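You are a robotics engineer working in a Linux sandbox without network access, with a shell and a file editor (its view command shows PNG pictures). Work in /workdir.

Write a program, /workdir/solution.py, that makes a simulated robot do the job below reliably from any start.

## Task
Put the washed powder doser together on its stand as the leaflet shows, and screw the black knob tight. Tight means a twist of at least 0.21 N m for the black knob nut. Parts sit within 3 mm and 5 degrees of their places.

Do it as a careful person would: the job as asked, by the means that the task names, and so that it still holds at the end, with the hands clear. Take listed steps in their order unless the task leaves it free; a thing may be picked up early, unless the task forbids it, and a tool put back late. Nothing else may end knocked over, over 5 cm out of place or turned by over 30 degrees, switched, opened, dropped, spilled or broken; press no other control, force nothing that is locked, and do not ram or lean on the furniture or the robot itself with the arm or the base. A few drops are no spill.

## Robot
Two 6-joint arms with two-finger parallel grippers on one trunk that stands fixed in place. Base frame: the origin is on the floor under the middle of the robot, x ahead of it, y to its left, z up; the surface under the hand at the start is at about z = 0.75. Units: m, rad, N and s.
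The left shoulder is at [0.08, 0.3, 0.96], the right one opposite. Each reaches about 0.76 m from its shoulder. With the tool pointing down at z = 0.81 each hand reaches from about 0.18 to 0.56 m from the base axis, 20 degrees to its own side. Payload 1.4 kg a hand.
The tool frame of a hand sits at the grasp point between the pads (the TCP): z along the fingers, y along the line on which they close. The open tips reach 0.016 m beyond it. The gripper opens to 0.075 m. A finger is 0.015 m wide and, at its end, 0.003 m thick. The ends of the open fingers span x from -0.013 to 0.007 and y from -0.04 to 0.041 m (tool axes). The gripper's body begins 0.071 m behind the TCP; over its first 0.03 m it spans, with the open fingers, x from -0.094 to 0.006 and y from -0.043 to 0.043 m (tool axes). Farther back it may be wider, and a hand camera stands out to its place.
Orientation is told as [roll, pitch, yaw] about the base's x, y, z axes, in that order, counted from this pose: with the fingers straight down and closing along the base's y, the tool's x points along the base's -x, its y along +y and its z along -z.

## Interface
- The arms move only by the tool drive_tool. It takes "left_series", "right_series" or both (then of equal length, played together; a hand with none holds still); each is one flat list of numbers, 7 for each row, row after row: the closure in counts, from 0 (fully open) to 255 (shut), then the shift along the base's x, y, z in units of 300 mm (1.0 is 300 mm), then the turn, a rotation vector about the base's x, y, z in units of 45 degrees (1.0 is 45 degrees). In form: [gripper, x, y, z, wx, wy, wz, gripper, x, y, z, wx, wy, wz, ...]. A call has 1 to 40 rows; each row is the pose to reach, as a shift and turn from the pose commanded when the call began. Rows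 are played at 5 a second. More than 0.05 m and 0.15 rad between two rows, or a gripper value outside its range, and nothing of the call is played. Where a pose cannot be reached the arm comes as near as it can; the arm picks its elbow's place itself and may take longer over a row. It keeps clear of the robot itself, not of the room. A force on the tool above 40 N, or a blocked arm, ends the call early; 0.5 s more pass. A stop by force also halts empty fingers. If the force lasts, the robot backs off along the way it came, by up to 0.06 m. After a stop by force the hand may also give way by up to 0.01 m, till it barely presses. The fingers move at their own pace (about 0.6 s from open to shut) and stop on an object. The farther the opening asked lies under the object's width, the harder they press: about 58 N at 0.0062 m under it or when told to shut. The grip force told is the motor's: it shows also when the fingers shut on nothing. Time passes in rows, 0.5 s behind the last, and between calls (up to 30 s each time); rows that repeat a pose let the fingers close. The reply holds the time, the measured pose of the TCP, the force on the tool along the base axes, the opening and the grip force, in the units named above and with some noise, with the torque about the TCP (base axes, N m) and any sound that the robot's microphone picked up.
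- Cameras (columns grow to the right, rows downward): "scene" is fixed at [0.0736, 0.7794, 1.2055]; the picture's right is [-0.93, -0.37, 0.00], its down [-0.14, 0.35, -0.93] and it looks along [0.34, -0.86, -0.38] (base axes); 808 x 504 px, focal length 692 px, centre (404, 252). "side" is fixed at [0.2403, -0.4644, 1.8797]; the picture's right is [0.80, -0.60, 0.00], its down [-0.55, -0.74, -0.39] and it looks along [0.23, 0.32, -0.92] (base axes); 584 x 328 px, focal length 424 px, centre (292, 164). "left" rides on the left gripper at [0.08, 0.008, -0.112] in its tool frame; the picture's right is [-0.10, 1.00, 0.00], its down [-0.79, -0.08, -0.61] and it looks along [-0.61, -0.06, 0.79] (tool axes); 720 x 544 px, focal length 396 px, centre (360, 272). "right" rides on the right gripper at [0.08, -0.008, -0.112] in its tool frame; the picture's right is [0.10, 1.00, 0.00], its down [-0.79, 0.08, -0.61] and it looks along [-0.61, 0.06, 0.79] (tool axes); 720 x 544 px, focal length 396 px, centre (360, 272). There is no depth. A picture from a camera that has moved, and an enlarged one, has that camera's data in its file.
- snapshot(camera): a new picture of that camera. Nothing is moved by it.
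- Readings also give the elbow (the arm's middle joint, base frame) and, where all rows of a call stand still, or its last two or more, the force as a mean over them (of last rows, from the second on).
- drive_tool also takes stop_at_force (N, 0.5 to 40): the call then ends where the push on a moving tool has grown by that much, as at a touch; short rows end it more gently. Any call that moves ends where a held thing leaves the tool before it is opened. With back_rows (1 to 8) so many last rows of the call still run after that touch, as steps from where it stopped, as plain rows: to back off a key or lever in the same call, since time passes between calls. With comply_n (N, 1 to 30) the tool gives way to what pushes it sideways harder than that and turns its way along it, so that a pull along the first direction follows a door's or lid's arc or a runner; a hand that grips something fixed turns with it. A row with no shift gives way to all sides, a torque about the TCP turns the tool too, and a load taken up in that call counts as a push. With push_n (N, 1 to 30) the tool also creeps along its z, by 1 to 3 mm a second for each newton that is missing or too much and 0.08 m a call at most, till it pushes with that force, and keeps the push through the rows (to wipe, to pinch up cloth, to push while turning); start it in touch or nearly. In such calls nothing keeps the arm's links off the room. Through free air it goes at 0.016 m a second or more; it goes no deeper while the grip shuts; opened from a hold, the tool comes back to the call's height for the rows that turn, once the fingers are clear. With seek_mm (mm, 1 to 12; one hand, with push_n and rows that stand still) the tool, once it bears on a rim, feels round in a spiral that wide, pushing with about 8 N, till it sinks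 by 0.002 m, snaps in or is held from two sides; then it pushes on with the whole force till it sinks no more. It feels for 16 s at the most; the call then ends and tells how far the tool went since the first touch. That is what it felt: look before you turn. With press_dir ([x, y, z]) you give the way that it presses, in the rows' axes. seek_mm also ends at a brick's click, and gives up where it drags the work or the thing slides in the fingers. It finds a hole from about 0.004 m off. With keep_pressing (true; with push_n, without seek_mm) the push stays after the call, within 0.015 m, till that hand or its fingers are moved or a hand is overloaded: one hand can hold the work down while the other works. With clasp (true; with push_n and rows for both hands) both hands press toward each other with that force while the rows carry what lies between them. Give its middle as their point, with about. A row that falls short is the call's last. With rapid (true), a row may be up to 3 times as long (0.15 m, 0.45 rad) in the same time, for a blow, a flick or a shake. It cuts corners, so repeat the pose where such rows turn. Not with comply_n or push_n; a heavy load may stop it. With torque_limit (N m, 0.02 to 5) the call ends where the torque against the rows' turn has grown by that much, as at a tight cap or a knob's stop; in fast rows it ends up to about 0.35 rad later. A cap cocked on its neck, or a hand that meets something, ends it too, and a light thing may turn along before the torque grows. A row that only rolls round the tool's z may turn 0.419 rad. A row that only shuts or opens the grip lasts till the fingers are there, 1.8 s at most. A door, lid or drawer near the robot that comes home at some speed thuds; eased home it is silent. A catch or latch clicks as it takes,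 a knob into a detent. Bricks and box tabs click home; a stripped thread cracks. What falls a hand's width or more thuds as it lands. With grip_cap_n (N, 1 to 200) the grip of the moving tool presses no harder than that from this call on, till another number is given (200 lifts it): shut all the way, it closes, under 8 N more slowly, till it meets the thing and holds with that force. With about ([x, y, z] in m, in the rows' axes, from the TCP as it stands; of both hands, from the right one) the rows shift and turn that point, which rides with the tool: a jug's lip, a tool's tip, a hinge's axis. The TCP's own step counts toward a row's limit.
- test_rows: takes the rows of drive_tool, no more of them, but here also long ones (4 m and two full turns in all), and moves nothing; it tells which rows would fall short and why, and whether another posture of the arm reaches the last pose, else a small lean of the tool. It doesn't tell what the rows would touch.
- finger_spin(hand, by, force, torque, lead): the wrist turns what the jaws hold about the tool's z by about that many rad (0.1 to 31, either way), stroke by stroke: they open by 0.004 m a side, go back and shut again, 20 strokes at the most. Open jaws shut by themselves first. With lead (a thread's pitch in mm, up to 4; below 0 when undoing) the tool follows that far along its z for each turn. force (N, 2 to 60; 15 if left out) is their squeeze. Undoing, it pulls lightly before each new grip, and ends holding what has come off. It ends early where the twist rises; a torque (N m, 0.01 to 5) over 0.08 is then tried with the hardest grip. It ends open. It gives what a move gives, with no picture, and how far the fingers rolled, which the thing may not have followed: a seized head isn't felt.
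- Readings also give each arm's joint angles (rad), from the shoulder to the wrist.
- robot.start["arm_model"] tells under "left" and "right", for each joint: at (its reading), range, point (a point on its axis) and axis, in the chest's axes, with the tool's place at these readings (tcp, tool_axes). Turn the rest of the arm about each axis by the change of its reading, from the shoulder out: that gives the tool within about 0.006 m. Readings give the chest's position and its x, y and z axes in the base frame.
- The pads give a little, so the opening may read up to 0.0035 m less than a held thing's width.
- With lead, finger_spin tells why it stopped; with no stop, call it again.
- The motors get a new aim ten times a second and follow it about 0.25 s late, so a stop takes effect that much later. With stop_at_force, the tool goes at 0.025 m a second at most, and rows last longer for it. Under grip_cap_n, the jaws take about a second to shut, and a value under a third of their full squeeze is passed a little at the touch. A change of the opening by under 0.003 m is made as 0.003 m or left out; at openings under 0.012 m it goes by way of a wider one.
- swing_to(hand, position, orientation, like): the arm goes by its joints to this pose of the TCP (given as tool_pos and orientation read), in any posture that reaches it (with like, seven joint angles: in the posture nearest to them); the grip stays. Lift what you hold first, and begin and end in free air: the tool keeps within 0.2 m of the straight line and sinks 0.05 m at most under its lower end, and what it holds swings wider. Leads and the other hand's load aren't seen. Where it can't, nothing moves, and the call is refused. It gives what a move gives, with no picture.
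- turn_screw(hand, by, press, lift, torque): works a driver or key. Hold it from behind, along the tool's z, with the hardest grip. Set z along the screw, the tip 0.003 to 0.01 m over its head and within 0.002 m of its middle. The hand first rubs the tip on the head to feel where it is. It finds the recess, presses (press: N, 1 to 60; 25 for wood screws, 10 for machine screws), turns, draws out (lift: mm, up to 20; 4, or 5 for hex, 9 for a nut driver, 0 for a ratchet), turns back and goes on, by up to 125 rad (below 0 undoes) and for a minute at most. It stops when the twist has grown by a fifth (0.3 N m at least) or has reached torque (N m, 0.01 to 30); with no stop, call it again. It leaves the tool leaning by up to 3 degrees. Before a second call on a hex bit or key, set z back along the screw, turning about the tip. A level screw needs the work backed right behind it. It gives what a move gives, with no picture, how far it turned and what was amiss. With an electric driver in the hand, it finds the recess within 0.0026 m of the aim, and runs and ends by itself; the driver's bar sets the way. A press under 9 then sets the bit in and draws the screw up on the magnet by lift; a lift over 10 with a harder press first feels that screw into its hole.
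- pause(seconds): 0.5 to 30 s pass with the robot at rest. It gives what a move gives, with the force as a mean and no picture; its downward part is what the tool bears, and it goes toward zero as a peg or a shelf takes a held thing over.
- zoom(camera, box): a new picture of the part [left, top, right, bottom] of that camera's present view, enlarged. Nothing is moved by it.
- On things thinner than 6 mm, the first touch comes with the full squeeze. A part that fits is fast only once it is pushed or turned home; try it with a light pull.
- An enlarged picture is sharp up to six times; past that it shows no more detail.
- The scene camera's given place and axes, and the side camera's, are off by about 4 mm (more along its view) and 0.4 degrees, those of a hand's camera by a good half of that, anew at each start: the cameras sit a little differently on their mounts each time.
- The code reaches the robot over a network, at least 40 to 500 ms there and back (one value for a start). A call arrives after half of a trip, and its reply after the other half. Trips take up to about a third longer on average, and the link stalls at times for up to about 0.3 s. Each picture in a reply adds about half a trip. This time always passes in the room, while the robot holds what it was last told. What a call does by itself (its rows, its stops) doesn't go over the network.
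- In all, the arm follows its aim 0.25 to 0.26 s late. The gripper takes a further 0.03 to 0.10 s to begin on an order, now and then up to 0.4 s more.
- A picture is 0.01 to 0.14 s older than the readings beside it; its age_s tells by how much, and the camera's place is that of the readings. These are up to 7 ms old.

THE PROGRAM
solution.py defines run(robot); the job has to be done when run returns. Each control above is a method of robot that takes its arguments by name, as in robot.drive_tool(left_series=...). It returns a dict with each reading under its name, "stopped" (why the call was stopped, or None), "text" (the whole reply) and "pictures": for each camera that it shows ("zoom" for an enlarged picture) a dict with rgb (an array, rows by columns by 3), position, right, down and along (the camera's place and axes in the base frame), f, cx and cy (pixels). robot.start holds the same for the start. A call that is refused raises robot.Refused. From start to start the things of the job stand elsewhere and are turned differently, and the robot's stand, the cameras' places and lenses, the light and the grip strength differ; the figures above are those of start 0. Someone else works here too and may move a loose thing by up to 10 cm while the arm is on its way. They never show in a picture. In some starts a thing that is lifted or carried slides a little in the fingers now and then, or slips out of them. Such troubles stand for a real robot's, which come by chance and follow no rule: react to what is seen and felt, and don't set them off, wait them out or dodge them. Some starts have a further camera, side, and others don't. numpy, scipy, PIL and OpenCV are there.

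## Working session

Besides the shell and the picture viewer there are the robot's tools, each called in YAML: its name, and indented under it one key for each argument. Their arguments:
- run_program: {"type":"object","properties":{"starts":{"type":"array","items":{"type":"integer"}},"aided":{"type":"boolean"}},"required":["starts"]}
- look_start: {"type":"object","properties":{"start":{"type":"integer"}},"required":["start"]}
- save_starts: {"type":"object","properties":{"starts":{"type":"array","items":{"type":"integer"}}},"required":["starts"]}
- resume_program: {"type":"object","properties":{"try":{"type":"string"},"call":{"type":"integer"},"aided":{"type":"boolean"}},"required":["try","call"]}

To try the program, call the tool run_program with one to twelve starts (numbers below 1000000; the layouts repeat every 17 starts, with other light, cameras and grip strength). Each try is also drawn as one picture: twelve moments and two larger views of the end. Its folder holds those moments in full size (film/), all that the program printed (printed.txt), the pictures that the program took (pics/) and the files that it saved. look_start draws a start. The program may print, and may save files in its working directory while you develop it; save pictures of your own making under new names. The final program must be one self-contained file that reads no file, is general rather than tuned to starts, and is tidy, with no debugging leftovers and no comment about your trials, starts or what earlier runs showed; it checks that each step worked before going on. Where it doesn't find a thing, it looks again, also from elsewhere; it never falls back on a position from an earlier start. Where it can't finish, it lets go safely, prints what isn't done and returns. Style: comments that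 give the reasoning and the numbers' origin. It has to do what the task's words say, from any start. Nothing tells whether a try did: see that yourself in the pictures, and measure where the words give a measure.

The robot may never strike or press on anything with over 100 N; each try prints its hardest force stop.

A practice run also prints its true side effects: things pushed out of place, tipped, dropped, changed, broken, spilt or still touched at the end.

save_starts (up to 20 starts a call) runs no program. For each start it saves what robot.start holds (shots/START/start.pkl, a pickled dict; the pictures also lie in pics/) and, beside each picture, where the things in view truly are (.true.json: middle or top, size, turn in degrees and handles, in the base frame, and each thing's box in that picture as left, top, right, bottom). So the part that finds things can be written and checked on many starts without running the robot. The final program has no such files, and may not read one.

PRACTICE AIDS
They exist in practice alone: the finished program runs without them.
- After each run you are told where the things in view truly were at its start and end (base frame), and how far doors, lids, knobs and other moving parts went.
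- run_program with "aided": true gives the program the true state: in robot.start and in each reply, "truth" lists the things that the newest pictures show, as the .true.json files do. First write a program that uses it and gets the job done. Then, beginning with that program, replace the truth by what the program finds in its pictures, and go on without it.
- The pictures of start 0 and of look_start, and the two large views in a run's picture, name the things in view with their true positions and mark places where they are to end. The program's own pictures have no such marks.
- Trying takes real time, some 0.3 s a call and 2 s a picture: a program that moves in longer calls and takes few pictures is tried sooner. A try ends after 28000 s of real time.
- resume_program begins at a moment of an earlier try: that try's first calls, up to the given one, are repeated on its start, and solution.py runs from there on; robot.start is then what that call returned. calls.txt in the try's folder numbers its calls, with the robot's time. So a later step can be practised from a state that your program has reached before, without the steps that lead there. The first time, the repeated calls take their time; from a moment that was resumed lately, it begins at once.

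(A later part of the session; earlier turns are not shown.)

```bash
cd /workdir; cat src/2_vision.py
```

```text
# --------------------------------------------------------------------------------------- vision

class Frame:
    """A pose.  With a covariance (of a step as in nudged()) fit() may change it."""

    def __init__(self, T, covariance=None):
        self.T = T
        self.expect(T, covariance)

    def expect(self, T, covariance):
        self.T, self.prior, self.covariance = T, T, covariance


def spread(level, height, lean, yaw):
    """The covariance of a pose from its four kinds of standard deviation."""
    return np.diag(np.array([level, level, height, lean, lean, yaw]) ** 2)


class Body:
    """A shape in a frame; several can share one, as the cups share the wheel's."""

    def __init__(self, shape, frame, offset=np.eye(4), kind=None):
        self.shape, self.frame, self.offset, self.kind = shape, frame, offset, kind

    @property
    def T(self):
        return self.frame.T @ self.offset

    @property
    def middle(self):
        return apply(self.T, self.shape.middle)


class View:
    """A picture and the frame of its camera (x right, y down, z along the view).

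    arm and q tell which arm took it at which angles; hands are the bodies of the hands in it.
    """

    def __init__(self, picture, frame, arm=None, hands=()):
        self.frame, self.rgb = frame, picture["rgb"]
        self.arm, self.q, self.hands = arm, arm and arm.q, list(hands)
        self.f, self.centre = picture["f"], np.array([picture["cx"], picture["cy"]]) - 0.5
        self.size = np.array(self.rgb.shape[1::-1])
        # The square root evens out the contrast of edges on dark and on bright things.
        self.image = cv2.GaussianBlur(16 * np.sqrt(self.rgb.astype(np.float32) + 4), (0, 0), 0.8)
        dx, dy = (cv2.Sobel(self.image, cv2.CV_32F, *axis, scale=1 / 8) for axis in ((1, 0), (0, 1)))
        strength = np.sqrt((dx * dx + dy * dy).sum(2))
        self.noise = max(0.7, float(np.percentile(strength[::3, ::3], 30)))
        # The edges, thinned to their crests, as the cosine and sine of twice their direction.
        cos2, sin2 = (dx * dx - dy * dy).sum(2), 2 * (dx * dy).sum(2)
        angle = np.arctan2(sin2, cos2) / 2
        u, v = np.meshgrid(*(np.arange(n, dtype=np.float32) for n in self.size))
        weight = 1 / (strength ** 2 + (1.5 + 2.5 * self.noise) ** 2)
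        for side in (-1, 1):
            weight *= strength >= cv2.remap(strength, u + side * np.cos(angle), v + side * np.sin(angle),
                                            cv2.INTER_LINEAR)
        self.crests, self.maps = np.dstack([cos2 * weight, sin2 * weight]), {}

    @property
    def eye(self):
        return self.frame.T[:3, 3]

    def project(self, points):
        local = (points - self.eye) @ self.frame.T[:3, :3]
        return self.centre + self.f * local[..., :2] / np.maximum(local[..., 2:], MM)

    def shows(self, pixels, border=4):
        return np.all((pixels > border) & (pixels < self.size - 1 - border), axis=-1)

    def scale(self, point):
        """Pixels per metre at a point."""
        return self.f / max((point - self.eye) @ self.frame.T[:3, 2], 0.05)

    def normals(self, points, tangents):
        """The points' pixels, the edges' normals there, and how long the tangents look."""
        pixels = self.project(points)
        along = (self.project(points + 1e-4 * tangents) - pixels) / 1e-4
        length = np.maximum(np.linalg.norm(along, axis=-1), 1e-9)
        return pixels, along[..., ::-1] * [1, -1] / length[..., None], length

    def nearest_edges(self, pixels, normals, reach):
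        """Distance along each normal to the nearest clear edge within reach; nan without one."""
        steps = np.arange(-reach - 1, reach + 1.01, 0.5)
        profile = 0
        for aside in (-2, -1, 0, 1, 2):
            grid = (pixels + aside * normals[:, ::-1] * [1, -1])[:, None] + normals[:, None] * steps[:, None]
            profile = profile + cv2.remap(self.image, grid.astype(np.float32), None, cv2.INTER_LINEAR,
                                          borderMode=cv2.BORDER_REPLICATE) / 5
        slope = np.linalg.norm(profile[:, 2:] - profile[:, :-2], axis=2)
        before, here, after, steps = slope[:, :-2], slope[:, 1:-1], slope[:, 2:], steps[2:-2]
        merit = ((here > before) & (here >= after) & (here > 1.5 + 1.3 * self.noise)) \
            * np.minimum(here, 12) * np.exp(-0.5 * (steps / (0.6 * reach)) ** 2)
        best = np.arange(len(pixels)), merit.argmax(1)
        between = 0.25 * (before - after)[best] / np.minimum((before - 2 * here + after)[best], -1e-6)
        return np.where(merit[best] > 0, steps[best[1]] + between, np.nan)

    def direction_map(self, blur):
        """The crests smeared over blur pixels, in bytes: a clear edge comes to 50."""
        if blur not in self.maps:
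            smeared = 50 * 2.5 * blur * cv2.GaussianBlur(self.crests, (0, 0), blur)
            self.maps[blur] = np.clip(smeared, -127, 127).round().astype(np.int8)
        return self.maps[blur]

    def agreement(self, points, tangents, shifts, blur):
        """For each shift of these edge points, how many of them lie on edges of their direction.

        Plain or speckled ground counts about nothing.
        """
        _, (nx, ny), _ = (x.T for x in self.normals(points + shifts.mean(0), tangents))
        wanted = np.float32(np.c_[nx * nx - ny * ny, 2 * nx * ny] / 50)
        points, shifts = (np.float32(x @ self.frame.T[:3, :3]) for x in (points - self.eye, shifts))
        counts = []
        for some in np.array_split(shifts, 1 + len(shifts) // 500):
            x, y, z = (some[:, k, None] + points[:, k] for k in range(3))
            scale = np.float32(self.f) / np.maximum(z, np.float32(MM))
            found = cv2.remap(self.direction_map(blur), x * scale + np.float32(self.centre[0]),
                              y * scale + np.float32(self.centre[1]), cv2.INTER_NEAREST)
            counts.append(np.clip(found[..., 0] * wanted[:, 0] + found[..., 1] * wanted[:, 1], -0.5, 1).sum(1))
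        return np.concatenate(counts)

    def colour(self, points):
        u, v = np.clip(self.project(points) + 0.5, 0, self.size - 1).astype(int).T
        return np.median(self.rgb[v, u], axis=0)


def unhidden(points, eye, bodies):
    """Which of the points no body hides from the eye."""
    free = np.ones(len(points), bool)
    if not len(points):
        return free
    middle = points.mean(0)
    sight, width = middle - eye, np.linalg.norm(points - middle, axis=1).max()
    for body in bodies:
        nearest = eye + sight * np.clip((body.middle - eye) @ sight / (sight @ sight), 0, 1)
        if np.linalg.norm(body.middle - nearest) > width + body.shape.extent:
            continue
        if free.any():
            to_body = inverse(body.T)
            free[free] = body.shape.thickness(apply(to_body, points[free]), apply(to_body, eye)) < 0.3 * MM
    return free


def bare_table(view, bodies):
    """A copy of a view without the edges on and round these bodies and the hands."""
    pixels = np.dstack(np.meshgrid(*(np.arange(2, size, 4) for size in view.size)))
    rays = np.dstack([pixels - view.centre, np.full(pixels.shape[:2], view.f)]) @ view.frame.T[:3, :3].T
    points = view.eye + rays * (TABLE - view.eye[2]) / np.minimum(rays[..., 2:], -1)
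    bare = unhidden(points.reshape(-1, 3), view.eye, [*bodies, *view.hands]).reshape(pixels.shape[:2])
    bare = cv2.resize(cv2.erode(np.uint8(bare), np.ones((3, 3))), view.rgb.shape[1::-1])
    view = copy.copy(view)
    view.crests, view.maps = view.crests * bare[..., None], {}
    return view


def visible_edges(view, body, scene):
    """Points and tangents, in the body's own axes and 4 pixels apart, on the edges that the view shows.

    Without a scene, all that face the camera are given, hidden or out of the picture as they may be.
    """
    T = body.T
    points, tangents = body.shape.edges(apply(inverse(T), view.eye), 4 / view.scale(body.middle))
    if scene is None:
        keep = unhidden(apply(T, points), view.eye, [body])
    else:
        keep, others = view.shows(view.project(apply(T, points))), [other for other in scene if other is not body]
        keep[keep] = unhidden(apply(T, points[keep]), view.eye, [body, *others, *view.hands])
    return points[keep], tangents[keep]


def fit(views, bodies, scene=(), reaches=(6, 4, 3, 2, 2)):
    """Move the free frames of cameras and bodies till the bodies' edges lie on the pictures'.

    Bodies in scene only hide things.  Each round looks for edges within its reach (pixels) and
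    takes robust least-squares steps.  Returns for each body the share of its edge points that
    lie within a pixel of an edge, and their number.
    """
    frames = list({id(x.frame): x.frame for x in [*views, *bodies] if x.frame.covariance is not None}.values())
    column = {id(frame): slice(6 * k, 6 * k + 6) for k, frame in enumerate(frames)}
    prior = np.zeros((6 * len(frames),) * 2)
    for frame in frames:
        prior[column[id(frame)], column[id(frame)]] = np.linalg.inv(frame.covariance)
    scene = list(bodies) + [b for b in scene if b not in bodies]
    for number, reach in enumerate(reaches):
        if number % 3 == 0:
            seen = [(view, body, *visible_edges(view, body, scene)) for view in views for body in bodies]
        rows, misses, weights = [np.zeros((0, len(prior)))], [[]], [[]]
        tally = {body: np.zeros(2) for body in bodies}
        for view, body, points, tangents in seen:
            if not len(points):
                continue
            points = apply(body.T, points)
            pixels, normals, length = view.normals(points, tangents @ body.T[:3, :3].T)
            weight = np.clip(length / view.scale(body.middle), 0.2, 1)  # foreshortened edges crowd
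            miss = view.nearest_edges(pixels, normals, reach)
            tally[body] += weight[np.abs(miss) < 1].sum(), weight.sum()
            R = view.frame.T[:3, :3]
            local = (points - view.eye) @ R
            pull = np.c_[normals, -(normals * local[:, :2]).sum(1) / local[:, 2]] @ R.T * view.f / local[:, 2:]
            row = np.zeros((len(points), len(prior)))
            for frame, sign in ((body.frame, 1), (view.frame, -1)):
                if id(frame) in column:
                    row[:, column[id(frame)]] += sign * np.c_[pull, cross(points - frame.T[:3, 3], pull)]
            found = np.isfinite(miss)
            rows.append(row[found])
            misses.append(miss[found])
            weights.append(weight[found])
        if not frames:
            continue
        J, miss, weight = np.vstack(rows), np.concatenate(misses), np.concatenate(weights)
        home = np.concatenate([step_between(frame.T, frame.prior) for frame in frames])
        step = np.zeros(len(prior))
        for _ in range(6):
            # A point counts as good to a pixel or more, since its neighbours' errors are alike.
            w = weight / (1 + ((miss - J @ step) / (0.3 * reach)) ** 2) ** 2 / (0.5 * reach) ** 2
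            normal = J.T @ (J * w[:, None]) + prior
            step = np.linalg.solve(normal, J.T @ (w * miss) + prior @ home)
        posterior = np.linalg.inv(normal)
        for frame in frames:
            frame.T = nudged(frame.T, step[column[id(frame)]])
            frame.posterior = posterior[column[id(frame)], column[id(frame)]]
    return {body: (hits / max(count, 1), count) for body, (hits, count) in tally.items()}


def grid(*ranges):
    """All combinations of steps; each range is (reach to either side, step), or 0 for none."""
    axes = [np.arange(-round(r[0] / r[1]), round(r[0] / r[1]) + 1) * r[1] if r else [0.0] for r in ranges]
    return np.stack(np.meshgrid(*axes, indexing="ij"), -1).reshape(-1, len(axes))


def matches(views, bodies, scene, shifts, tolerance, most=160):
    """For each shift of the bodies, the share of their edges that the pictures bear out.

    tolerance (m) is how far off an edge may be; most is how many points to use in a view.
    """
    hits, count = np.zeros(len(shifts)), 10  # a few stray points are no match
    for view in views:
        edges = [(body.T, *visible_edges(view, body, scene)) for body in bodies]
        points = np.vstack([apply(T, points) for T, points, _ in edges])
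        tangents = np.vstack([tangents @ T[:3, :3].T for T, _, tangents in edges])
        if len(points):
            stride = 1 + len(points) // most
            blur = float(2 ** np.round(np.log2(np.clip(tolerance * view.scale(points.mean(0)), 1, 8))))
            hits += view.agreement(points[::stride], tangents[::stride], shifts, blur)
            count += len(points[::stride])
    return hits / count


def slide(views, body, scene, shifts, tolerance, poses=None, most=160):
    """Try a body at all these shifts (of these poses) and leave it where it matches best."""
    best = -1.0, body.frame.T
    for body.frame.T in poses or [body.frame.T]:
        scores = matches(views, [body], scene, shifts, tolerance, most)
        if scores.max() > best[0]:
            best = scores.max(), shifted(body.frame.T, shifts[scores.argmax()])
    body.frame.T = best[1]
    return best[0]


def register(view, bodies, scene):
    """Correct the pose of a view's camera, up to a centimetre off, by bodies whose places are known."""
    before, shifts = view.frame.T, grid(*[(10 * MM, 1.5 * MM)] * 3)
    best = shifts[matches([view], bodies, scene, shifts, 1.2 * MM, most=500).argmax()]
    view.frame.expect(before, spread(3 * MM, 3 * MM, 0.4 * DEG, 0.4 * DEG))
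    view.frame.T = shifted(before, -best)
    fit([view], bodies, scene, reaches=(8, 6, 4))
    for hand in view.hands:  # they are known relative to the camera
        hand.frame.T = view.frame.T @ inverse(before) @ hand.T


def tiles(places, size=0.06):
    """The places in groups over each of which a thing looks about the same."""
    cells = np.floor(places[:, :2] / size) @ [1000, 1]
    order = np.argsort(cells, kind="stable")
    return np.split(places[order], np.flatnonzero(np.diff(cells[order])) + 1) if len(places) else []


def peaks(places, scores, apart, most, least):
    """The best places, no two nearer to each other than apart."""
    scores, found = scores.copy(), []
    while len(found) < most and len(scores) and scores.max() > least:
        found.append(scores.argmax())
        scores[np.linalg.norm(places - places[found[-1]], axis=1) < apart] = -1
    return found


def ring_places(view, kind, scene, places):
    """Those places on the table where the view shows rings like the ones on a part's top."""
    height, radii = kind.face
    groups = tiles(places[view.shows(view.project(places + UP * height), border=-20)])
    if not groups:
        return []
    around = np.array([heading(a) for a in np.arange(20) * np.pi / 10])
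    points = np.vstack([UP * height + radius * around for radius in radii])
    tangents = np.tile(cross(UP, around), (len(radii), 1))
    places = np.vstack(groups)
    blur = 1.0 if view.scale(places.mean(0)) < 1500 else 2.0
    scores = np.concatenate([view.agreement(points, tangents, group, blur) for group in groups]) / len(points)
    found = places[peaks(places, scores, max(radii), 7 if max(radii) < 0.03 else 3, 0.25)]
    return found[unhidden(found + UP * (height + MM), view.eye, [*scene, *view.hands])]


def looks_like(kind, view, body, scene):
    """Whether the colour along a ring on or in a part suits its kind, by a wide margin for tinted light."""
    ring = {WHITE: (8, 60), WHEEL: (12, 58), YELLOW: (12, 58), KNOB: (14, 9)}.get(kind)  # height and radius
    if ring is None:
        return True
    points = apply(body.T, Shape.ring(0, 0, *np.array(ring) * MM)[0][::4])
    points = points[view.shows(view.project(points)) & unhidden(points, view.eye, [*scene, *view.hands])]
    if len(points) < 5:
        return False
    red, green, blue = view.colour(points)
    return {WHITE: min(red, green, blue) > max(90, 0.6 * max(red, green, blue)),
            WHEEL: blue > 1.5 * red and blue > 1.15 * green,
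            YELLOW: red > 1.5 * blue,
            KNOB: max(red, green, blue) < 115}[kind]


def likely_poses(views, kind, trials, tolerance):
    """Scores and poses for a part, the best first.  A trial is a turn and places to try for its middle."""
    guesses = []
    for R, places in trials:
        for group in tiles(places, max(0.06, kind.shape.extent)):
            centre = group.mean(0)
            body = Body(kind.shape, Frame(pose(centre - R @ kind.shape.middle, R)))
            scores = matches(views, [body], None, group - centre, tolerance, most=80)
            guesses.append((scores.max(), shifted(body.T, group[scores.argmax()] - centre)))
    return sorted(guesses, key=lambda guess: -guess[0])


def lying_trials(kind, places, step):
    """The trials for all the ways in which a part can rest on these places of the table."""
    for lean in (0, *kind.rests):
        for yaw in np.arange(0, 2 * np.pi if 0 < lean < np.pi else kind.period or step, step):
            T = kind.resting(np.zeros(3), lean, yaw)
            yield T[:3, :3], places + apply(T, kind.shape.middle)


def leaning_trials(kind, places, step, yaw):
    """The trials for a part that has dropped on uneven ground, turned about as it was when it fell."""
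    for lean in (*np.arange(0, 36 * DEG, step), *kind.rests):
        for way in np.linspace(0, 2 * np.pi, 1 + int(2 * np.pi * np.sin(lean) / step), endpoint=False):
            yield turn(heading(way) * lean) @ turn(UP * (yaw if lean < 45 * DEG else way)), places


def match_part(views, kind, T, scene, reach, any_yaw=False):
    """Fit a loose part that is within reach of pose T.  Returns it, and fit()'s two figures."""
    body = Body(kind.shape, Frame(T), kind=kind)
    if kind.period and any_yaw:
        turned = [T @ spin(yaw) for yaw in np.arange(0, kind.period, 4 * DEG)]
        slide(views, body, scene, grid((reach, reach / 2), (reach, reach / 2), 0), 2 * MM, turned, most=400)
    # The arms sag differently from posture to posture, so even the table's height is in doubt.
    step = max(reach / 7, MM)
    slide(views, body, scene, grid((reach, step), (reach, step), (0.8 * reach, step)), 0.8 * step)
    found, fits = body.T, []
    if lean_of(T) < 5 * DEG and T[2, 3] < TABLE + 15 * MM:
        body.frame.expect(upright([*found[:2, 3], TABLE], yaw_of(found)), spread(5 * MM, 3 * MM, 0.8 * DEG, 8 * DEG))
        schedules = [(6, 4, 3, 2, 2) if reach > 5 * MM else (4, 3, 2, 2)]
    else:  # its turn is less certain, but a wide reach may catch reflections
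        body.frame.expect(found, spread(5 * MM, 3 * MM, 4 * DEG, 8 * DEG))
        schedules = [(9, 7, 6, 4, 3, 2, 2), (4, 3, 3, 2, 2, 2)]
    for reaches in schedules:
        body.frame.T = found
        fits.append((*fit(views, [body], scene, reaches)[body], body.T))
    share, count, body.frame.T = max(fits, key=lambda result: result[0])
    body.frame.covariance = None
    if count < 25 or not any(looks_like(kind, view, body, scene) for view in views):
        share = 0.0
    return body, share, count


def find_stand(view):
    """The stand's pose for a camera whose own pose may still be 6 degrees off, or None.

    Its top and posts are tried all over the table, turned up to 45 degrees from facing the robot.
    """
    places = grid((0.2, 6 * MM), (0.42, 6 * MM), 0) + [0.58, 0, TABLE + STAND_HEIGHT]
    places = places[view.shows(view.project(places))]
    if not len(places):
        return None
    middle = places[np.linalg.norm(view.project(places) - view.size * [0.5, 0.25], axis=1).argmin()]
    guesses = []
    for yaw in np.arange(-135, -44, 4) * DEG:
        body = Body(STAND, Frame(upright(middle, yaw)))
        points, tangents = STAND.edges(apply(inverse(body.T), view.eye), 14 / view.scale(middle))
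        seen = unhidden(apply(body.T, points), view.eye, [body])
        R = body.T[:3, :3]
        scores = view.agreement(middle + points[seen] @ R.T, tangents[seen] @ R.T, places - middle, 4.0) / seen.sum()
        guesses += [(scores[k], upright(places[k], yaw)) for k in peaks(places, scores, 0.015, 2, 0.05)]
    best = 0.55, None
    for _, T in sorted(guesses, key=lambda guess: -guess[0])[:10]:
        body = Body(STAND, Frame(T, spread(0.03, 0.03, 5 * DEG, 10 * DEG)))
        share, count = fit([view], [body], reaches=(20, 16, 12, 12, 9, 9, 6, 6, 4, 3, 2, 2))[body]
        if share > best[0] and count > 150 and lean_of(body.T) < 12 * DEG:
            best = share, body.T
    return best[1]
```

```bash
cd /workdir; cat src/3_arm.py
```

```text
# ----------------------------------------------------------------------------------------- arms

JOINTS = [0, 1, 3, 4, 5, 6]  # the third of the seven angles in a reading belongs to no joint
# Friction holds a joint still while its command is within this much of it (measured by moving
# to and fro; each arm goes on learning its own).  At the tool that comes to 8 mm in height.
DEAD_BAND = np.array([4.5, 17, 9, 8, 10, 7]) * 1e-3
STIFFNESS = np.array([80, 80, 80, 10, 10, 10])  # N m a rad, measured by pushing against the stand
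RUN_UP = np.array([10, 26, 26, 26, 18, 15]) * 1e-3  # enough for each joint to be sliding steadily
BENT_ELBOW = 0.55  # the arm is straight at 0.24; the last 0.3 rad add only 6 mm of reach
WRIST = np.array([-44, 0, -165]) * MM  # where the last two joints' axes meet, in the tool frame
LONGEST = 0.635    # the wrist can't be farther than this from the shoulder
TRUNK = 0.165      # the robot stops short of poses that bring the hand nearer to its chest's plane
SHORT = "out of reach"  # the robot's words for rows that fall short
SLIPPED = "left the tool"  # and for a thing that has slipped out
# Balls round the hand (tool frame: x, y, z, radius), for keeping the two arms apart.
HAND_BALLS = np.array([(-5, -30, -5, 25), (-5, 30, -5, 25), (-20, -30, -55, 45), (-20, 30, -55, 45),
                       (-65, -25, -65, 45), (-65, 25, -65, 45), (-44, 0, -120, 45),
                       (30, 0, -122, 25), (85, 0, -121, 28)]) * MM


def from_axes(axes):
    """The turn whose columns are nearest to these three rounded axes."""
    u, _, v = np.linalg.svd(np.array(axes, float).T)
    return u @ v


def camera_pose(picture):
    return pose(picture["position"], from_axes([picture["right"], picture["down"], picture["along"]]))


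def eased(count):
    """Fractions of a way, starting and ending slowly; the longest step is 1.5 / count."""
    s = np.arange(1, count + 1) / count
    return s * s * (3 - 2 * s)


class Arm:
    """One arm.  q is its joint angles as read; pose is where its tool truly is.

    The two differ by an offset in each joint's zero and a small one at the flange, which
    Workplace.calibrate() finds.
    """

    def __init__(self, robot, name):
        self.robot, self.name = robot, name
        model = robot.start["arm_model"][name]
        chest = pose(robot.start["chest position"], from_axes(robot.start["chest axes"]))
        self.home, self.limits = np.array(model["at"])[JOINTS], np.array(model["range"])[JOINTS]
        self.pivots = apply(chest, np.array(model["point"])[JOINTS])
        axes = np.array(model["axis"])[JOINTS] @ chest[:3, :3].T
        self.axes = axes / np.linalg.norm(axes, axis=1)[:, None]
        self.tool = chest @ pose(model["tcp"], from_axes(model["tool_axes"]))
        self.side, self.trunk = np.sign(self.pivots[0, 1]), chest[0, 3] + TRUNK
        self.offsets, self.flange = np.zeros(6), np.zeros(6)
        self.read(robot.start)
        self.given_mount = inverse(self.chain(self.q)[2]) @ camera_pose(robot.start["pictures"][name])
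        self.mount = self.given_mount
        self.command, self.closure = self.q, 0.0
        # A joint moves once its command leads it by centre + band or by centre - band.
        self.centre, self.band, self.last_way = np.zeros(6), DEAD_BAND, np.zeros(6)
        self.arrivals = 0  # how often in a row it has come to nearly the same pose
        self.touching = False  # whether its last move was made to end against something
        # The body in the fingers, its pose in the tool frame, and the opening on it.
        self.load, self.grasp, self.width = None, None, None
        self.lens = View(robot.start["pictures"][name], Frame(np.eye(4)))

    # Kinematics

    def chain(self, q):
        """The joints' pivots and axes and the tool's pose, by the robot's own model."""
        R, shift, pivots, axes = np.eye(3), np.zeros(3), [], []
        for pivot, axis, angle in zip(self.pivots, self.axes, q - self.home):
            pivots.append(R @ pivot + shift)
            axes.append(R @ axis)
            R = R @ turn(axis * angle)
            shift = pivots[-1] - R @ pivot
        return np.array(pivots), np.array(axes), pose(shift, R) @ self.tool

    def jacobian(self, q, point):
        pivots, axes, _ = self.chain(q)
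        return np.c_[cross(axes, point - pivots), axes].T

    def unchain(self, T, q):
        """Inverse of chain() by Newton's method from q; None where it finds no answer."""
        for _ in range(14):
            pivots, axes, here = self.chain(q)
            miss = step_between(here, T)
            if np.abs(miss).max() < 1e-5:
                return q
            J = np.c_[cross(axes, here[:3, 3] - pivots), axes].T
            step = np.linalg.solve(J.T @ J + 1e-7 * np.eye(6), J.T @ miss)
            q = q + step / max(1, np.abs(step).max() / 0.5)
        return None

    def pose_at(self, q):
        return self.chain(q + self.offsets)[2] @ nudged(np.eye(4), self.flange)

    @property
    def pose(self):
        return self.pose_at(self.q)

    def bearing(self, point):
        return np.arctan2(point[1] - self.pivots[0, 1], point[0] - self.pivots[0, 0])

    def leeway(self, q):
        """How far the joints are from the ends of their useful ranges."""
        return min((q - self.limits[:, 0]).min() - 0.06, (self.limits[:, 1] - q).min() - 0.06, q[2] - BENT_ELBOW)

    def angles(self, T, near=None, slack=0.0):
        """The angles that put the tool truly at T, or None if that is out of reach."""
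        if np.linalg.norm(apply(T, WRIST) - self.pivots[1]) > LONGEST:
            return None
        if near is None:
            near = np.r_[self.bearing(T[:3, 3]) * self.axes[0, 2], self.home[1:3], 0.5, self.home[4:]]
        q = self.unchain(T @ inverse(nudged(np.eye(4), self.flange)), near + self.offsets)
        return None if q is None or self.leeway(q - self.offsets) < -slack else q - self.offsets

    def balls(self, q):
        """Middles and radii of balls that cover the arm from the elbow on, and its load."""
        pivots, _, T = self.chain(q + self.offsets)
        links = np.vstack([np.linspace(pivots[2], pivots[3], 6), pivots[4:]])
        middles, radii = [links, apply(T, HAND_BALLS[:, :3])], [np.full(len(links), 0.05), HAND_BALLS[:, 3]]
        if self.load:
            middles.append([apply(T @ self.grasp, self.load.shape.middle)])
            radii.append([0.8 * self.load.shape.extent])
        return np.vstack(middles), np.concatenate(radii)

    # Readings

    def read(self, reply):
        roll, pitch, yaw = reply[self.name + "_orientation"]
        T = pose(reply[self.name + "_tool_pos"], turn([0, 0, yaw]) @ turn([0, pitch, 0]) @ turn([roll, 0, 0]) @ DOWN)
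        self.q = np.array(reply[self.name + "_joint angles"])[JOINTS]
        self.refine(T)
        self.opening = reply[self.name + "_gripper_width"]
        self.torque = np.array(reply[self.name + "_wrist_torque"])

    def refine(self, T):
        """The tool's pose is told more finely than the angles are."""
        q = self.unchain(T, self.q)
        self.q = self.q if q is None else q

    def picture(self, box=None):
        if box is None:
            picture = self.robot.snapshot(camera=self.name)["pictures"][self.name]
        else:
            picture = self.robot.zoom(camera=self.name, box=box)["pictures"]["zoom"]
        self.refine(camera_pose(picture) @ inverse(self.given_mount))
        return picture

    # Moves

    def play(self, commands, **options):
        """Send these commanded angles as rows.  Returns why the robot stopped, or None."""
        steps, last = [], self.command
        for command in np.clip(commands, *self.limits.T):
            way = step_between(self.chain(last)[2], self.chain(command)[2])
            count = 1 + int(max(np.linalg.norm(way[:3]) / 0.045, np.linalg.norm(way[3:]) / 0.14))
            steps += list(np.linspace(last, command, count + 1)[1:])
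            last = command
        for first in range(0, len(steps), 40):
            origin, rows = self.chain(self.command)[2], []
            for self.command in steps[first:first + 40]:
                way = step_between(origin, self.chain(self.command)[2])
                rows += [self.closure, *(way[:3] / 0.3), *(way[3:] / (45 * DEG))]
            reply = self.robot.drive_tool(**{self.name + "_series": [float(x) for x in rows]}, **options)
            self.read(reply)
            note_call(self, reply, len(rows) // 7)  #dev
            if reply["stopped"]:  # from then on the robot aims at where it is
                self.command, self.last_way = self.q, np.zeros(6)
                return reply["stopped"]
            if SHORT in reply["text"]:  # here it keeps the last aim that it dared to go for
                self.command = self.q + np.clip(self.command - self.q, self.centre - self.band, self.centre + self.band)
                return SHORT
        return None

    def learn(self, ways, gain):
        """After a free move: what the joints that moved these ways lag is the edge of their band."""
        lead = self.command - self.q
        surprise = lead - self.centre - ways * self.band
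        wider = np.where(ways * self.last_way < 0, ways * surprise, 0)
        self.band = np.clip(self.band + 0.1 * wider, 0.5 * DEAD_BAND, 2.5 * DEAD_BAND)
        self.centre = np.where(ways != 0, self.centre + gain * (lead - self.centre - ways * self.band),
                               np.clip(self.centre, lead - self.band, lead + self.band))
        self.last_way = np.where(ways != 0, ways, self.last_way)

    def follow(self, path, touching=False, **options):
        """Move through these angles, leading each joint by its dead band.

        The path starts from where the arm is, so a push that was left over is given up first.
        A joint that has less than its play (0.003 rad) to go isn't turned round for that.
        """
        start, commands, ways = self.q, [], np.zeros(6)
        lead = np.clip(self.command - start, self.centre - 1.2 * self.band, self.centre + 1.2 * self.band)
        for k, (before, q) in enumerate(zip([start, *path], path)):
            ahead = path[min(k + 1, len(path) - 1)] - before
            ways = np.where(np.abs(ahead) > 0.003, np.sign(ahead), ways)
            lead = np.where(ways != 0, self.centre + ways * self.band, lead)
            if not commands:  # take up most of the slack first, so that all joints start together
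                commands.append(start + 0.8 * lead + 0.2 * (self.command - start))
            commands.append(q + lead)
        stopped = self.play(commands + commands[-1:], **options)
        self.arrivals, self.touching = 0, touching
        if not (touching or stopped):
            self.learn(ways, gain=0.5)
        return stopped

    def straight(self, T, pace=0.012):
        """Angles along the straight way to T, at most pace (m) apart; None if out of reach."""
        start = self.pose
        way = step_between(start, T)
        count = 1 + int(1.5 * max(np.linalg.norm(way[:3]), 0.2 * np.linalg.norm(way[3:])) / pace)
        path = [self.q]
        for fraction in eased(count):
            path.append(self.angles(nudged(start, fraction * way), path[-1], slack=0.045))
            if path[-1] is None:
                return None
        return path[1:]

    def between(self, start, end):
        """Angles from start to end, all joints together, in rows of about 0.03 m or 0.1 rad."""
        step = step_between(self.pose_at(start), self.pose_at(end))
        length = max(np.linalg.norm(step[:3]), 0.3 * np.linalg.norm(step[3:]), 0.2 * np.abs(end - start).max())
        return list(start + np.outer(eased(2 + int(length / 0.022)), end - start)) if length > MM else []

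    def move(self, T, pace=0.012, touching=False):
        path = self.straight(T, pace)
        if path is None:
            raise Trouble("a pose is out of reach")
        return self.follow(path, touching)

    def arrive(self, T, onward=-UP, within=1.0 * MM, tries=3):
        """Come to T precisely, ready to go on in the direction onward.

        Small corrections drown in the joints' friction and play.  So, as on a machine tool, each
        joint backs off and takes a run-up, always from the same side.  That scatters by 0.7 mm
        across the way and twice as much along it; the lag is averaged over the tries.
        """
        q = self.angles(T, self.q, slack=0.03)
        if q is None:
            raise Trouble("a pose is out of reach")
        J = self.jacobian(q + self.offsets, T[:3, 3])
        rates = np.linalg.solve(J, np.r_[onward * 12 * MM, 0, 0, 0])
        choices = np.array(list(itertools.product((1, -1), repeat=6)))
        moves = choices * RUN_UP @ J[:3].T
        merits = choices @ rates + 0.5 * moves @ onward - np.linalg.norm(cross(moves, onward), axis=1)
        self.touching = False
        ways = self.last_way if self.arrivals and self.last_way.all() else choices[merits.argmax()]
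        for _ in range(tries):
            back, lead = q + self.centre - ways * (RUN_UP + self.band), self.centre + ways * self.band
            if self.play([back, back, *(q + lead - np.outer([0.8, 0.45, 0.15, 0, 0], ways * RUN_UP))]):
                return
            self.learn(ways, gain=1 / (1.25 + self.arrivals))
            self.arrivals = min(self.arrivals + 1, 2)
            miss = step_between(self.pose, T)[:3]
            note("arrive", self.name, ways, step_between(self.pose, T) * 1000)  #dev
            if np.linalg.norm(cross(miss, onward)) < within and abs(miss @ onward) < 3 * within:
                return

    def wiggle(self, push):
        """Press the load straight down with this force, while circling to break the friction.

        A command that just lies deeper won't do: the wrist is so soft that it would push along the fingers.
        """
        J = self.jacobian(self.q + self.offsets, (self.pose @ self.grasp)[:3, 3])
        steps = np.linalg.inv(J)[:, :3]
        start = self.q + self.centre - np.sign(steps[:, 2]) * self.band * (np.abs(steps[:, 2]) > 0.3)
        radii = np.r_[np.linspace(1, 2.5, 4), np.linspace(2.5, 0, 10)] * MM
        self.play([start + steps @ heading(k * np.pi / 3) * radius - J[2] / STIFFNESS * push * min(1, 0.4 + k / 8)
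                   for k, radius in enumerate(radii)])
        self.last_way = np.zeros(6)

    def relax(self):
        """Stop pushing on whatever the tool touches."""
        self.last_way = np.zeros(6)
        self.play([self.q + self.centre] * 2)

    def open(self, opening):
        self.closure = 255 * max(0.0, 1 - opening / FULLY_OPEN)
        self.load = None
        self.play([self.command] * 2)

    def shut(self, force):
        self.closure = 255.0
        self.play([self.command] * 3, grip_cap_n=force)
```

```bash
cd /workdir; cat src/4_workplace.py
```

```text
# ------------------------------------------------------------------------------------ workplace

ROOMY = 30 * MM  # gaps beyond this aren't told apart
GOOD_FIT = 0.6   # share of edge points found; a true match has about 0.8, a chance one 0.4
LIKENESS = 0.53  # a stricter measure, see best_fit(); a true match has 0.56 or more, a chance one under 0.5
# Points on the table, in the stand's frame, whose views between them show all of it.  The first
# four show all but what lies behind other things.
SPOTS = np.array([(-290, -150), (-70, -170), (140, -180), (370, -160), (-350, -210), (-190, -130), (30, -110),
                  (250, -130), (470, -200), (-360, 20), (-160, 30), (180, 10), (440, 0)]) * MM


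def gap(points, bodies, table=True):
    """Least distance of the points from these bodies and from the table."""
    least = min(ROOMY, points[:, 2].min() - TABLE) if table else ROOMY
    for body in bodies:
        near = points[np.linalg.norm(points - body.middle, axis=1) < body.shape.extent + ROOMY]
        if len(near):
            least = min(least, body.shape.clearance(apply(inverse(body.T), near)).min())
    return least


def gap_between(balls, others):
    """The gap between the arms, less the margin at which the robot would stop them by itself."""
    distances = np.linalg.norm(balls[0][:, None] - others[0], axis=2)
    return (distances - balls[1][:, None] - others[1]).min() - 15 * MM


def viewpoint(arm, point, azimuth, elevation, distance):
    """A tool pose whose camera has the point 17 degrees off the tool's z, clear of the fingers."""
    R = tool_axes(azimuth, 73 * DEG - elevation)
    eye = point - distance * (heading(azimuth) * np.cos(elevation) - UP * np.sin(elevation))
    return pose(eye - R @ arm.mount[:3, 3], R)


class Workplace:
    """Both arms and all that is known of the table: the stand, the loose parts, the fitted ones."""

    def __init__(self, robot):
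        self.arms = [Arm(robot, "left"), Arm(robot, "right")]
        self.stand, self.backdrop = None, None
        self.loose, self.fitted = [], []
        self.lost = None  # a part that has gone astray, in its last known pose
        self.sightings = []  # (arm, its angles, its camera's pose in the stand's frame, covariance)

    def other(self, arm):
        return self.arms[arm is self.arms[0]]

    def built(self):
        return [self.stand, *self.fitted] if self.stand else []

    def obstacles(self, but=None):
        return [body for body in (*self.built(), self.backdrop, *self.loose) if body and body is not but]

    def scene(self):
        """All that can hide something in a picture."""
        return self.built() + self.loose

    def hands(self):
        return [Body(hand_shape(round(arm.opening, 3)), Frame(arm.pose)) for arm in self.arms]

    def seats(self, kind):
        """Parts of this kind as they are yet to end up.  Cups and top plate go with the wheel."""
        wheel = next((body for body in self.fitted if body.kind is WHEEL), None)
        if kind is CUP:  # from the rear to the front, so that no cup is in the hand's way
            seats = [Body(kind.shape, wheel.frame, pose(np.r_[hole, 0] * MM + kind.seat - WHEEL.seat), kind)
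                     for hole in CUP_HOLES]
            seats = [seat for seat in seats if all(np.linalg.norm(seat.middle - b.middle) > 0.02 for b in self.fitted)]
            return sorted(seats, key=lambda seat: -np.linalg.norm(seat.middle - self.arms[1].pivots[0]))
        if kind is YELLOW:
            return [Body(kind.shape, wheel.frame, pose(kind.seat - WHEEL.seat), kind)]
        return [Body(kind.shape, Frame(self.stand.T @ pose(kind.seat)), kind=kind)]

    def lose(self, part, what):
        """Note that a part isn't where it was thought to be.  Returns the Trouble to raise."""
        self.loose, self.fitted = ([body for body in bodies if body is not part] for bodies in (self.loose, self.fitted))
        self.lost = part
        return Trouble("the %s %s" % (part.kind.name, what))

    # Getting about

    def wall_gap(self, arm, q):
        middles, radii = arm.balls(q)
        farthest = (apply(inverse(self.stand.T), middles)[:, 0] + radii).max() if self.stand else 0
        return TABLE_SPAN[1, 0] - 20 * MM - farthest

    def cramped(self, arm, q):
        """Whether the arm comes too near the wall or the trunk.  Its elbow passes over the trunk."""
        middles, radii = arm.balls(q)
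        return (middles[3:, 0] - radii[3:]).min() < arm.trunk or self.wall_gap(arm, q) < 10 * MM

    def room(self, arm, q, opening):
        """The least gap that the arm and its load leave to anything at these angles."""
        T = arm.pose_at(q)
        points = apply(T, hand_points(round(opening, 3)))
        if arm.load:
            points = np.vstack([points, apply(T @ arm.grasp, arm.load.shape.points)])
        other = self.other(arm)
        return min(gap(points, self.obstacles()), gap_between(arm.balls(q), other.balls(other.q)),
                   self.wall_gap(arm, q))

    def rise(self, arm, q, height, back):
        """Angles along a straight lift of the tool to this height, drawn back at least so far."""
        T = arm.pose_at(q)
        for back in np.arange(back, 0.16, 0.02):
            way = UP * max(height - T[2, 3], 0) - back * heading(arm.bearing(T[:3, 3]))
            path = [q]
            for fraction in eased(2 + int(np.linalg.norm(way) / 0.022)):
                if path[-1] is not None:
                    path.append(arm.angles(shifted(T, fraction * way), path[-1], slack=0.045))
            if path[-1] is not None and arm.leeway(path[-1]) > 0:
                return path
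        return [q]

    def edge_out(self, arm, q):
        """Angles along a few short steps from a tight spot to a roomier one."""
        def room(q):
            return -1 if q is None else self.room(arm, q, arm.opening)

        path, steps = [q], 12 * MM * np.array([UP, *map(heading, np.arange(0, 360, 45) * DEG)])
        while len(path) < 5 and room(path[-1]) < 10 * MM:
            q = max((arm.angles(shifted(arm.pose_at(q), step), q, slack=0.045) for step in steps), key=room)
            if room(q) < room(path[-1]) + 2 * MM:
                break
            path.append(q)
        return path

    def ways(self, arm, start, goal):
        """Paths of angles to the goal: the direct one, then higher and higher ones."""
        yield arm.between(start, goal)
        for height, back in itertools.product(TABLE + np.array([0.1, 0.18, 0.24, 0.3]), (0, 0.06)):
            up, down = self.rise(arm, start, height, back), self.rise(arm, goal, height, back)[::-1]
            for first, last in ((up, [goal]), ([start], down), (up, down)):
                yield first[1:] + arm.between(first[-1], last[0]) + last[1:]
        yield up[1:] + arm.between(up[-1], self.parked(arm)) + arm.between(self.parked(arm), down[0]) + down[1:]

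    def route(self, arm, goal):
        """The first of the ways to the goal that keeps 15 mm clear, or else 7 mm; or None."""
        first, last = self.edge_out(arm, arm.q), self.edge_out(arm, goal)[::-1]
        at_ends = min(self.room(arm, q, arm.opening) for q in (first[-1], last[0]))
        for need in (min(15 * MM, at_ends - 2 * MM), min(7 * MM, at_ends - 4 * MM)):
            for path in self.ways(arm, first[-1], last[0]):
                middle = len(path) // 2
                if all(self.room(arm, q, arm.opening) > need for q in path[middle:] + path[:middle]):
                    return first[1:] + path + last[1:]
        return None

    def travel(self, arm, goal):
        """Go to these angles through free air; the other arm makes room if it has to."""
        if goal is None:
            raise Trouble("a pose is out of reach")
        other = self.other(arm)
        for make_room in (False, True):
            if make_room and not other.load:
                self.clear(other)
            path = self.route(arm, goal) if gap_between(arm.balls(goal), other.balls(other.q)) > 10 * MM else None
            stopped = SHORT if path is None else path and arm.follow(path)
            if not stopped or SLIPPED in stopped:
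                return
            if stopped != SHORT:  # it has met something; back off the way it came
                reached = np.linalg.norm(np.array(path) - arm.q, axis=1).argmin()
                arm.follow([path[max(reached - 1, 0)]], touching=True)
                break
        raise Trouble("there is no free way for the %s hand" % arm.name)

    def clear(self, arm):
        """Take an arm out of the way."""
        if np.abs(arm.q - self.parked(arm)).max() > 0.1:
            arm.follow(self.route(arm, self.parked(arm)) or [arm.q])

    def parked(self, arm):
        """Angles that have the hand high up on its own side."""
        return arm.angles(pose([0.33, arm.side * 0.38, 1.02], tool_axes(arm.side * 10 * DEG, 30 * DEG)))

    # Seeing

    def look(self, arm, at=None, width=None):
        """A view from a hand's camera; enlarged, if a point and a width (m) to show are given."""
        box = None
        if at is not None:
            lens, at = arm.lens, apply(inverse(arm.pose @ arm.mount), at)
            half = lens.size / 2 * min(1, lens.scale(at) * width / lens.size[0])
            middle = np.clip(lens.project(at), half, lens.size - half)
            box = [int(x) for x in (*(middle - half), *(middle + half))]
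        return View(arm.picture(box), Frame(arm.pose @ arm.mount), arm, self.hands())

    def face(self, arm, point, azimuth, elevation=60, distance=0.37):
        """Turn a hand's camera on a point, from as near to this direction as the arm can get."""
        changes = itertools.product(range(-18, elevation - 12, 3), (0, -15, 15, -30, 30))
        for lower, turned in sorted(changes, key=lambda change: abs(change[0]) + abs(change[1])):
            q = arm.angles(viewpoint(arm, point, azimuth + turned * DEG, (elevation - lower) * DEG,
                                     distance + lower * 4 * MM))
            if q is not None and not self.cramped(arm, q) \
                    and gap(apply(arm.pose_at(q), hand_points(FULLY_OPEN)), self.obstacles()) > 20 * MM:
                with contextlib.suppress(Trouble):
                    self.travel(arm, q)
                    if arm.opening < FULLY_OPEN - 2 * MM:
                        arm.open(FULLY_OPEN)
                    return True
                break
        return False

    def spots(self):
        return list(apply(self.stand.T, np.c_[SPOTS, np.full(len(SPOTS), -STAND_HEIGHT)]))

    def find_fingers(self, arm, views):
        """Correct the camera's place on the hand by where the open fingers show in its pictures."""
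        views = [copy.copy(view) for view in views]
        for view in views:
            view.frame, view.hands = Frame(arm.given_mount), []
        fingers = Body(finger_outline(arm.opening), Frame(np.eye(4)))
        slide(views, fingers, (), grid(*[(8 * MM, MM)] * 3), 0.7 * MM)
        fingers.frame.expect(fingers.T, spread(3 * MM, 3 * MM, 1e-4, 1e-4))
        share, _ = fit(views, [fingers], reaches=(4, 3, 2, 2))[fingers]
        note("fingers", arm.name, fingers.T[:3, 3] * 1000, share)  #dev
        if share > 0.35:
            arm.mount = shifted(arm.given_mount, -fingers.T[:3, 3])

    def sight(self, view):
        """Keep where a view that was fitted to the stand had its camera."""
        self.sightings.append((view.arm, view.q, inverse(self.stand.T) @ view.frame.T, view.frame.posterior))

    def calibrate(self, with_stand=False):
        """Find the joints' offsets that explain all sightings, and at first the stand's place too.

        The joints' zeros are off by about 0.03 rad and have 0.002 rad of play; the cameras are
        turned on their mounts by about 0.3 degrees.  The stand is level and of known height.
        """
        doubt = np.r_[np.tile(np.r_[[0.03] * 6, [0.7 * MM] * 3, [0.3 * DEG] * 3], 2), [1 if with_stand else 1e-9] * 3]
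        for _ in range(4 if with_stand else 1):
            normal = np.diag(doubt ** -2)
            pull = -normal @ np.concatenate([x for arm in self.arms for x in (arm.offsets, arm.flange)] + [np.zeros(3)])
            for arm, q, seen, covariance in self.sightings:
                tool, seen = arm.pose_at(q), self.stand.T @ seen
                eye, R, first = seen[:3, 3], tool[:3, :3], 12 * self.arms.index(arm)
                J = np.zeros((6, 27))
                J[:, first:first + 6] = joints = arm.jacobian(q + arm.offsets, eye)
                J[:3, first + 6:first + 9] = R
                J[:, first + 9:first + 12] = np.c_[cross(R.T, eye - tool[:3, 3]), R.T].T
                J[:2, 24:26] = -np.eye(2)
                J[:, 26] = -np.r_[cross(UP, eye - self.stand.T[:3, 3]), UP]
                weight = np.linalg.inv(2 * covariance + 0.002 ** 2 * joints @ joints.T
                                       + spread(0.4 * MM, 0.4 * MM, 0.001, 0.001))
                miss = step_between(tool @ arm.mount, seen)
                weight /= 1 + (miss @ weight @ miss / 30) * (not with_stand)  # a wrong fit counts little
                normal += J.T @ weight @ J
                pull += J.T @ weight @ miss
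            step = np.linalg.solve(normal, pull)
            for arm, change in zip(self.arms, step[:24].reshape(2, 12)):
                arm.offsets, arm.flange = arm.offsets + change[:6], arm.flange + change[6:]
            self.stand.frame.T = nudged(self.stand.T, np.r_[step[24:26], 0, 0, 0, step[26]])

    def sight_stand(self, view):
        """Find the stand in a view from an arm that isn't calibrated yet."""
        T = find_stand(view)
        note("find_stand", view.arm.name, None if T is None else show(T))  #dev
        if T is None:
            return False
        if not self.stand:
            self.stand = Body(STAND, Frame(upright([*T[:2, 3], TABLE + STAND_HEIGHT], yaw_of(T))))
            self.backdrop = Body(BACKDROP, self.stand.frame)
        view.frame.expect(self.stand.T @ inverse(T) @ view.frame.T, spread(0.01, 0.01, 2 * DEG, 2 * DEG))
        view.hands = [Body(hand_shape(FULLY_OPEN), Frame(view.frame.T @ inverse(view.arm.mount)))]
        fit([view], [self.stand], reaches=(3, 2))
        self.sight(view)
        self.calibrate(with_stand=True)
        return True

    def survey(self):
        """Look the table over with both hands: calibrate the arms and find the loose parts."""
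        views = []
        for arm in self.arms:  # straight up first: what lies below is not known yet
            arm.move(shifted(arm.pose, [-0.04, 0, 0.09]), pace=0.03)
            self.travel(arm, self.parked(arm))
        for arm in self.arms:
            own = []
            for azimuth, tilt in ((35, 25), (55, 25), (15, 25), (35, 42)):
                T = pose([0.38, arm.side * 0.16, 1.02], tool_axes(-arm.side * azimuth * DEG, tilt * DEG))
                self.travel(arm, arm.angles(T))
                own.append(self.look(arm))
                if self.sight_stand(own[-1]):
                    break
            else:
                raise Impasse("the stand was not found")
            # Unlike postures tell the joints' offsets apart.
            middle = apply(self.stand.T, [0, 0, 0.01])
            for turned, elevation, distance in ((25, 28, 0.3), (-20, 30, 0.27), (0, 50, 0.33)):
                if self.face(arm, middle, arm.bearing(middle) + arm.side * turned * DEG, elevation, distance):
                    own.append(self.look(arm))
                    self.sight_stand(own[-1])
            for spot in self.spots()[1::-1] if arm.side > 0 else self.spots()[2:4]:
                if self.face(arm, spot, arm.bearing(spot) / 2):
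                    own.append(self.look(arm))
            self.find_fingers(arm, own)
            views += own
        self.calibrate(with_stand=True)
        note("stand", show(self.stand.T), [(a.offsets * 1000, a.flange * 1000) for a in self.arms])  #dev
        for view in views:
            tool = view.arm.pose_at(view.q)
            view.frame, view.hands = Frame(tool @ view.arm.mount), [Body(hand_shape(FULLY_OPEN), Frame(tool))]
        self.take_stock(views)

    def missing(self):
        """The kinds of the parts whose place isn't known."""
        wanted = list(ORDER)
        for body in self.fitted + self.loose + [arm.load for arm in self.arms if arm.load]:
            wanted.remove(body.kind)
        return wanted

    def is_free(self, place, radius):
        """Whether a round thing of this radius could stand here without meeting a known one."""
        return gap(np.array([place + UP * 5 * MM, place + UP * 15 * MM]), [self.stand, *self.loose], table=False) \
            > min(radius - 4 * MM, ROOMY - MM)

    def table_places(self, view, step, margin):
        """A grid over the table, within a margin, as far as this view can make out a part."""
        (width, depth), middle = (TABLE_SPAN[1] - TABLE_SPAN[0]) / 2 - margin, TABLE_SPAN.mean(0)
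        places = grid((width, step), (depth, step), 0) + [*middle, -STAND_HEIGHT]
        places = apply(self.stand.T, places[BACKDROP.clearance(places + UP * 30 * MM) > -25 * MM])
        return places[np.linalg.norm(places - view.eye, axis=1) < 0.6]

    def clearances(self, points):
        """Each point's distance from the nearest known thing."""
        return np.min([body.shape.clearance(apply(inverse(body.T), points)) for body in self.scene()], axis=0)

    def take_stock(self, views):
        """Look for the missing parts in these views, the large ones first, since their hubs and
        holes could pass for small ones.  Every view that shows a place votes on what is there."""
        for kind in sorted(set(self.missing()), key=lambda kind: -kind.shape.extent):
            found = []
            for view in views:
                for place in ring_places(view, kind, self.scene(), self.table_places(view, 2 * MM, -15 * MM)):
                    if self.is_free(place, kind.girth) and all(np.linalg.norm(place - b.T[:3, 3]) > 8 * MM for b in found):
                        body, share, _ = match_part([view], kind, upright(place), self.scene(), 3 * MM, any_yaw=True)
                        if share > GOOD_FIT + 0.05:
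                            found.append(body)
            for votes, body in sorted((self.vote(views, body) for body in found), key=lambda vote: -vote[0]):
                note("vote", kind.name, show(body.T), votes)  #dev
                if votes > 15 and kind in self.missing() and self.is_free(body.T[:3, 3], kind.girth):
                    self.loose.append(body)

    def vote(self, views, body):
        """By how many edge points a part's fits beat a bare pass, and the best of those fits."""
        votes = []
        for view in views:
            if len(visible_edges(view, body, self.scene())[0]) > 40:
                again, share, count = match_part([view], body.kind, body.T, self.scene(), 4 * MM, any_yaw=view.shows(view.project(body.middle), 60))
                votes.append((count * (share - GOOD_FIT), again))
        return sum(vote for vote, _ in votes), max(votes, key=lambda vote: vote[0], default=(0, body))[1]

    def best_fit(self, views, kind, guesses):
        """Fit a part from each of these guesses.  Returns the best fit's likeness, and that fit.

        The likeness counts only edges of the right direction, and hidden edges count against it.
        """
        def refined(T):
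            body, share, _ = match_part(views, kind, T, self.scene(), 3 * MM, any_yaw=True)
            return matches(views, [body], None, np.zeros((1, 3)), 0.5 * MM, most=400)[0] * (share > 0), body

        fits = [refined(T) for _, T in guesses]
        fits += [refined(body.T) for _, body in sorted(fits, key=lambda result: -result[0])[:2]]
        best = max(fits, key=lambda result: result[0], default=(0, None))
        if fits: note("best_fit", kind.name, best[0], best[1].middle * 1000, show(best[1].T), fit(views, [best[1]], self.scene(), (2,))[best[1]], np.array([f[0] for f in fits]) * 100)  #dev
        if fits: overlay(views, [best[1]], self.scene(), "adopt")  #dev
        return best

    def closer_fits(self, views, kind, guesses, trials_round):
        """Fits at the two best places among these guesses; enlarged pictures tell a part's poses apart."""
        middles = np.array([apply(T, kind.shape.middle) for _, T in guesses])
        for k in peaks(middles, np.array([score for score, _ in guesses]), kind.shape.extent, 2, 0.18):
            note("candidate", middles[k] * 1000, guesses[k][0])  #dev
            close = [self.look(view.arm, middles[k], 0.12 + 3 * kind.shape.extent) for view in views]
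            for enlarged, view in zip(close, views):
                enlarged.frame, enlarged.hands = view.frame, view.hands
            finer = likely_poses(close, kind, trials_round(middles[k]), kind.shape.extent / 30)
            yield self.best_fit(close, kind, finer[:8])

    def search_table(self, kind, view):
        """Fits of a part that may have toppled."""
        step = kind.shape.extent / 10
        places = self.table_places(view, step, 18 * MM)  # the table's dark rim could pass for the knob
        places = places[view.shows(view.project(places))]
        places = places[self.clearances(places + UP * 10 * MM) > 10 * MM]
        trials = lying_trials(kind, places, 12 * DEG)
        guesses = likely_poses([bare_table(view, self.obstacles())], kind, trials, step / 2)
        around = grid((4 * step, step / 2), (4 * step, step / 2), 0)
        return self.closer_fits([view], kind, guesses,
                                lambda middle: lying_trials(kind, around + [*middle[:2], TABLE], 5 * DEG))

    def search_stand(self, lost):
        """Fits, by both cameras, of a part that may have dropped at its seat or anywhere on the stand."""
        kind, top = lost.kind, apply(self.stand.T, [0, -0.01, 0.02])
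        for arm in self.arms:
            self.face(arm, top, arm.bearing(top), 40, 0.33)
        views = [self.look(arm, top, 0.35) for arm in self.arms]
        views = [view for view in views if view.shows(view.project(top), 100)]
        for view in views:
            register(view, self.built(), self.scene())
            view.frame.covariance = None
        over_seat = grid((9 * MM, 3 * MM), (9 * MM, 3 * MM), (kind.entry / 2 + 6 * MM, 3 * MM)) + UP * kind.entry / 2
        over_seat = np.vstack([seat.middle + over_seat for seat in self.seats(kind)])
        over_stand = apply(self.stand.T, grid((0.11, 4 * MM), (0.08, 4 * MM), (0.044, 4 * MM)) + UP * 0.054)
        clear = self.clearances(over_stand)
        over_stand = over_stand[(clear < 0.7 * kind.shape.extent) & ((clear > 7 * MM) | (kind.girth > 0.03))]
        step, yaw, around = 4 * MM / kind.girth, yaw_of(lost.T), grid(*[(9 * MM, 1.8 * MM)] * 3)
        for places in (over_seat, over_stand):
            guesses = likely_poses(views, kind, leaning_trials(kind, places, step, yaw), 2 * MM)
            yield from self.closer_fits(views, kind, guesses,
                                        lambda middle: leaning_trials(kind, around + middle, min(step, 8 * DEG), yaw))

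    def search(self, kind):
        """Look over the table, from where a part was lost outward, till no part is missing.

        Only a part of this kind has to be found; the others are wanted so as to keep clear of them.
        """
        lost, stand = self.lost, self.stand.T[:3, 3]
        spots = self.spots()[4:] + self.spots()[:4]
        if lost:  # a view reaches much farther beyond its point than this side of it
            last, high = np.r_[lost.middle[:2], TABLE], lost.middle[2] > stand[2] - 0.02
            spots = sorted([*spots, last - [0.04, 0, 0], stand],
                           key=lambda spot: np.linalg.norm((spot - last)[:2]) - 0.08 * (high and spot is stand))
        views = []
        for spot in spots:
            arm, fits = self.arms[int(spot[1] < 0)], []
            if not self.missing():
                break
            if spot is stand:
                fits = self.search_stand(lost)
            elif self.face(arm, spot, arm.bearing(spot) / 2):
                views.append(self.look(arm))
                if lost and len(kind.rests):
                    fits = self.search_table(kind, views[-1])
            for likeness, body in fits if kind in self.missing() else []:
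                if likeness > LIKENESS:
                    note("FOUND", kind.name, show(body.T), body.middle * 1000, likeness)  #dev
                    self.loose.append(body)
                    break
            if spot is not stand:
                self.take_stock(views[-2:])
        self.lost = None
        if not any(part.kind is kind for part in self.loose):
            raise Impasse("the %s was not found" % kind.name)
```

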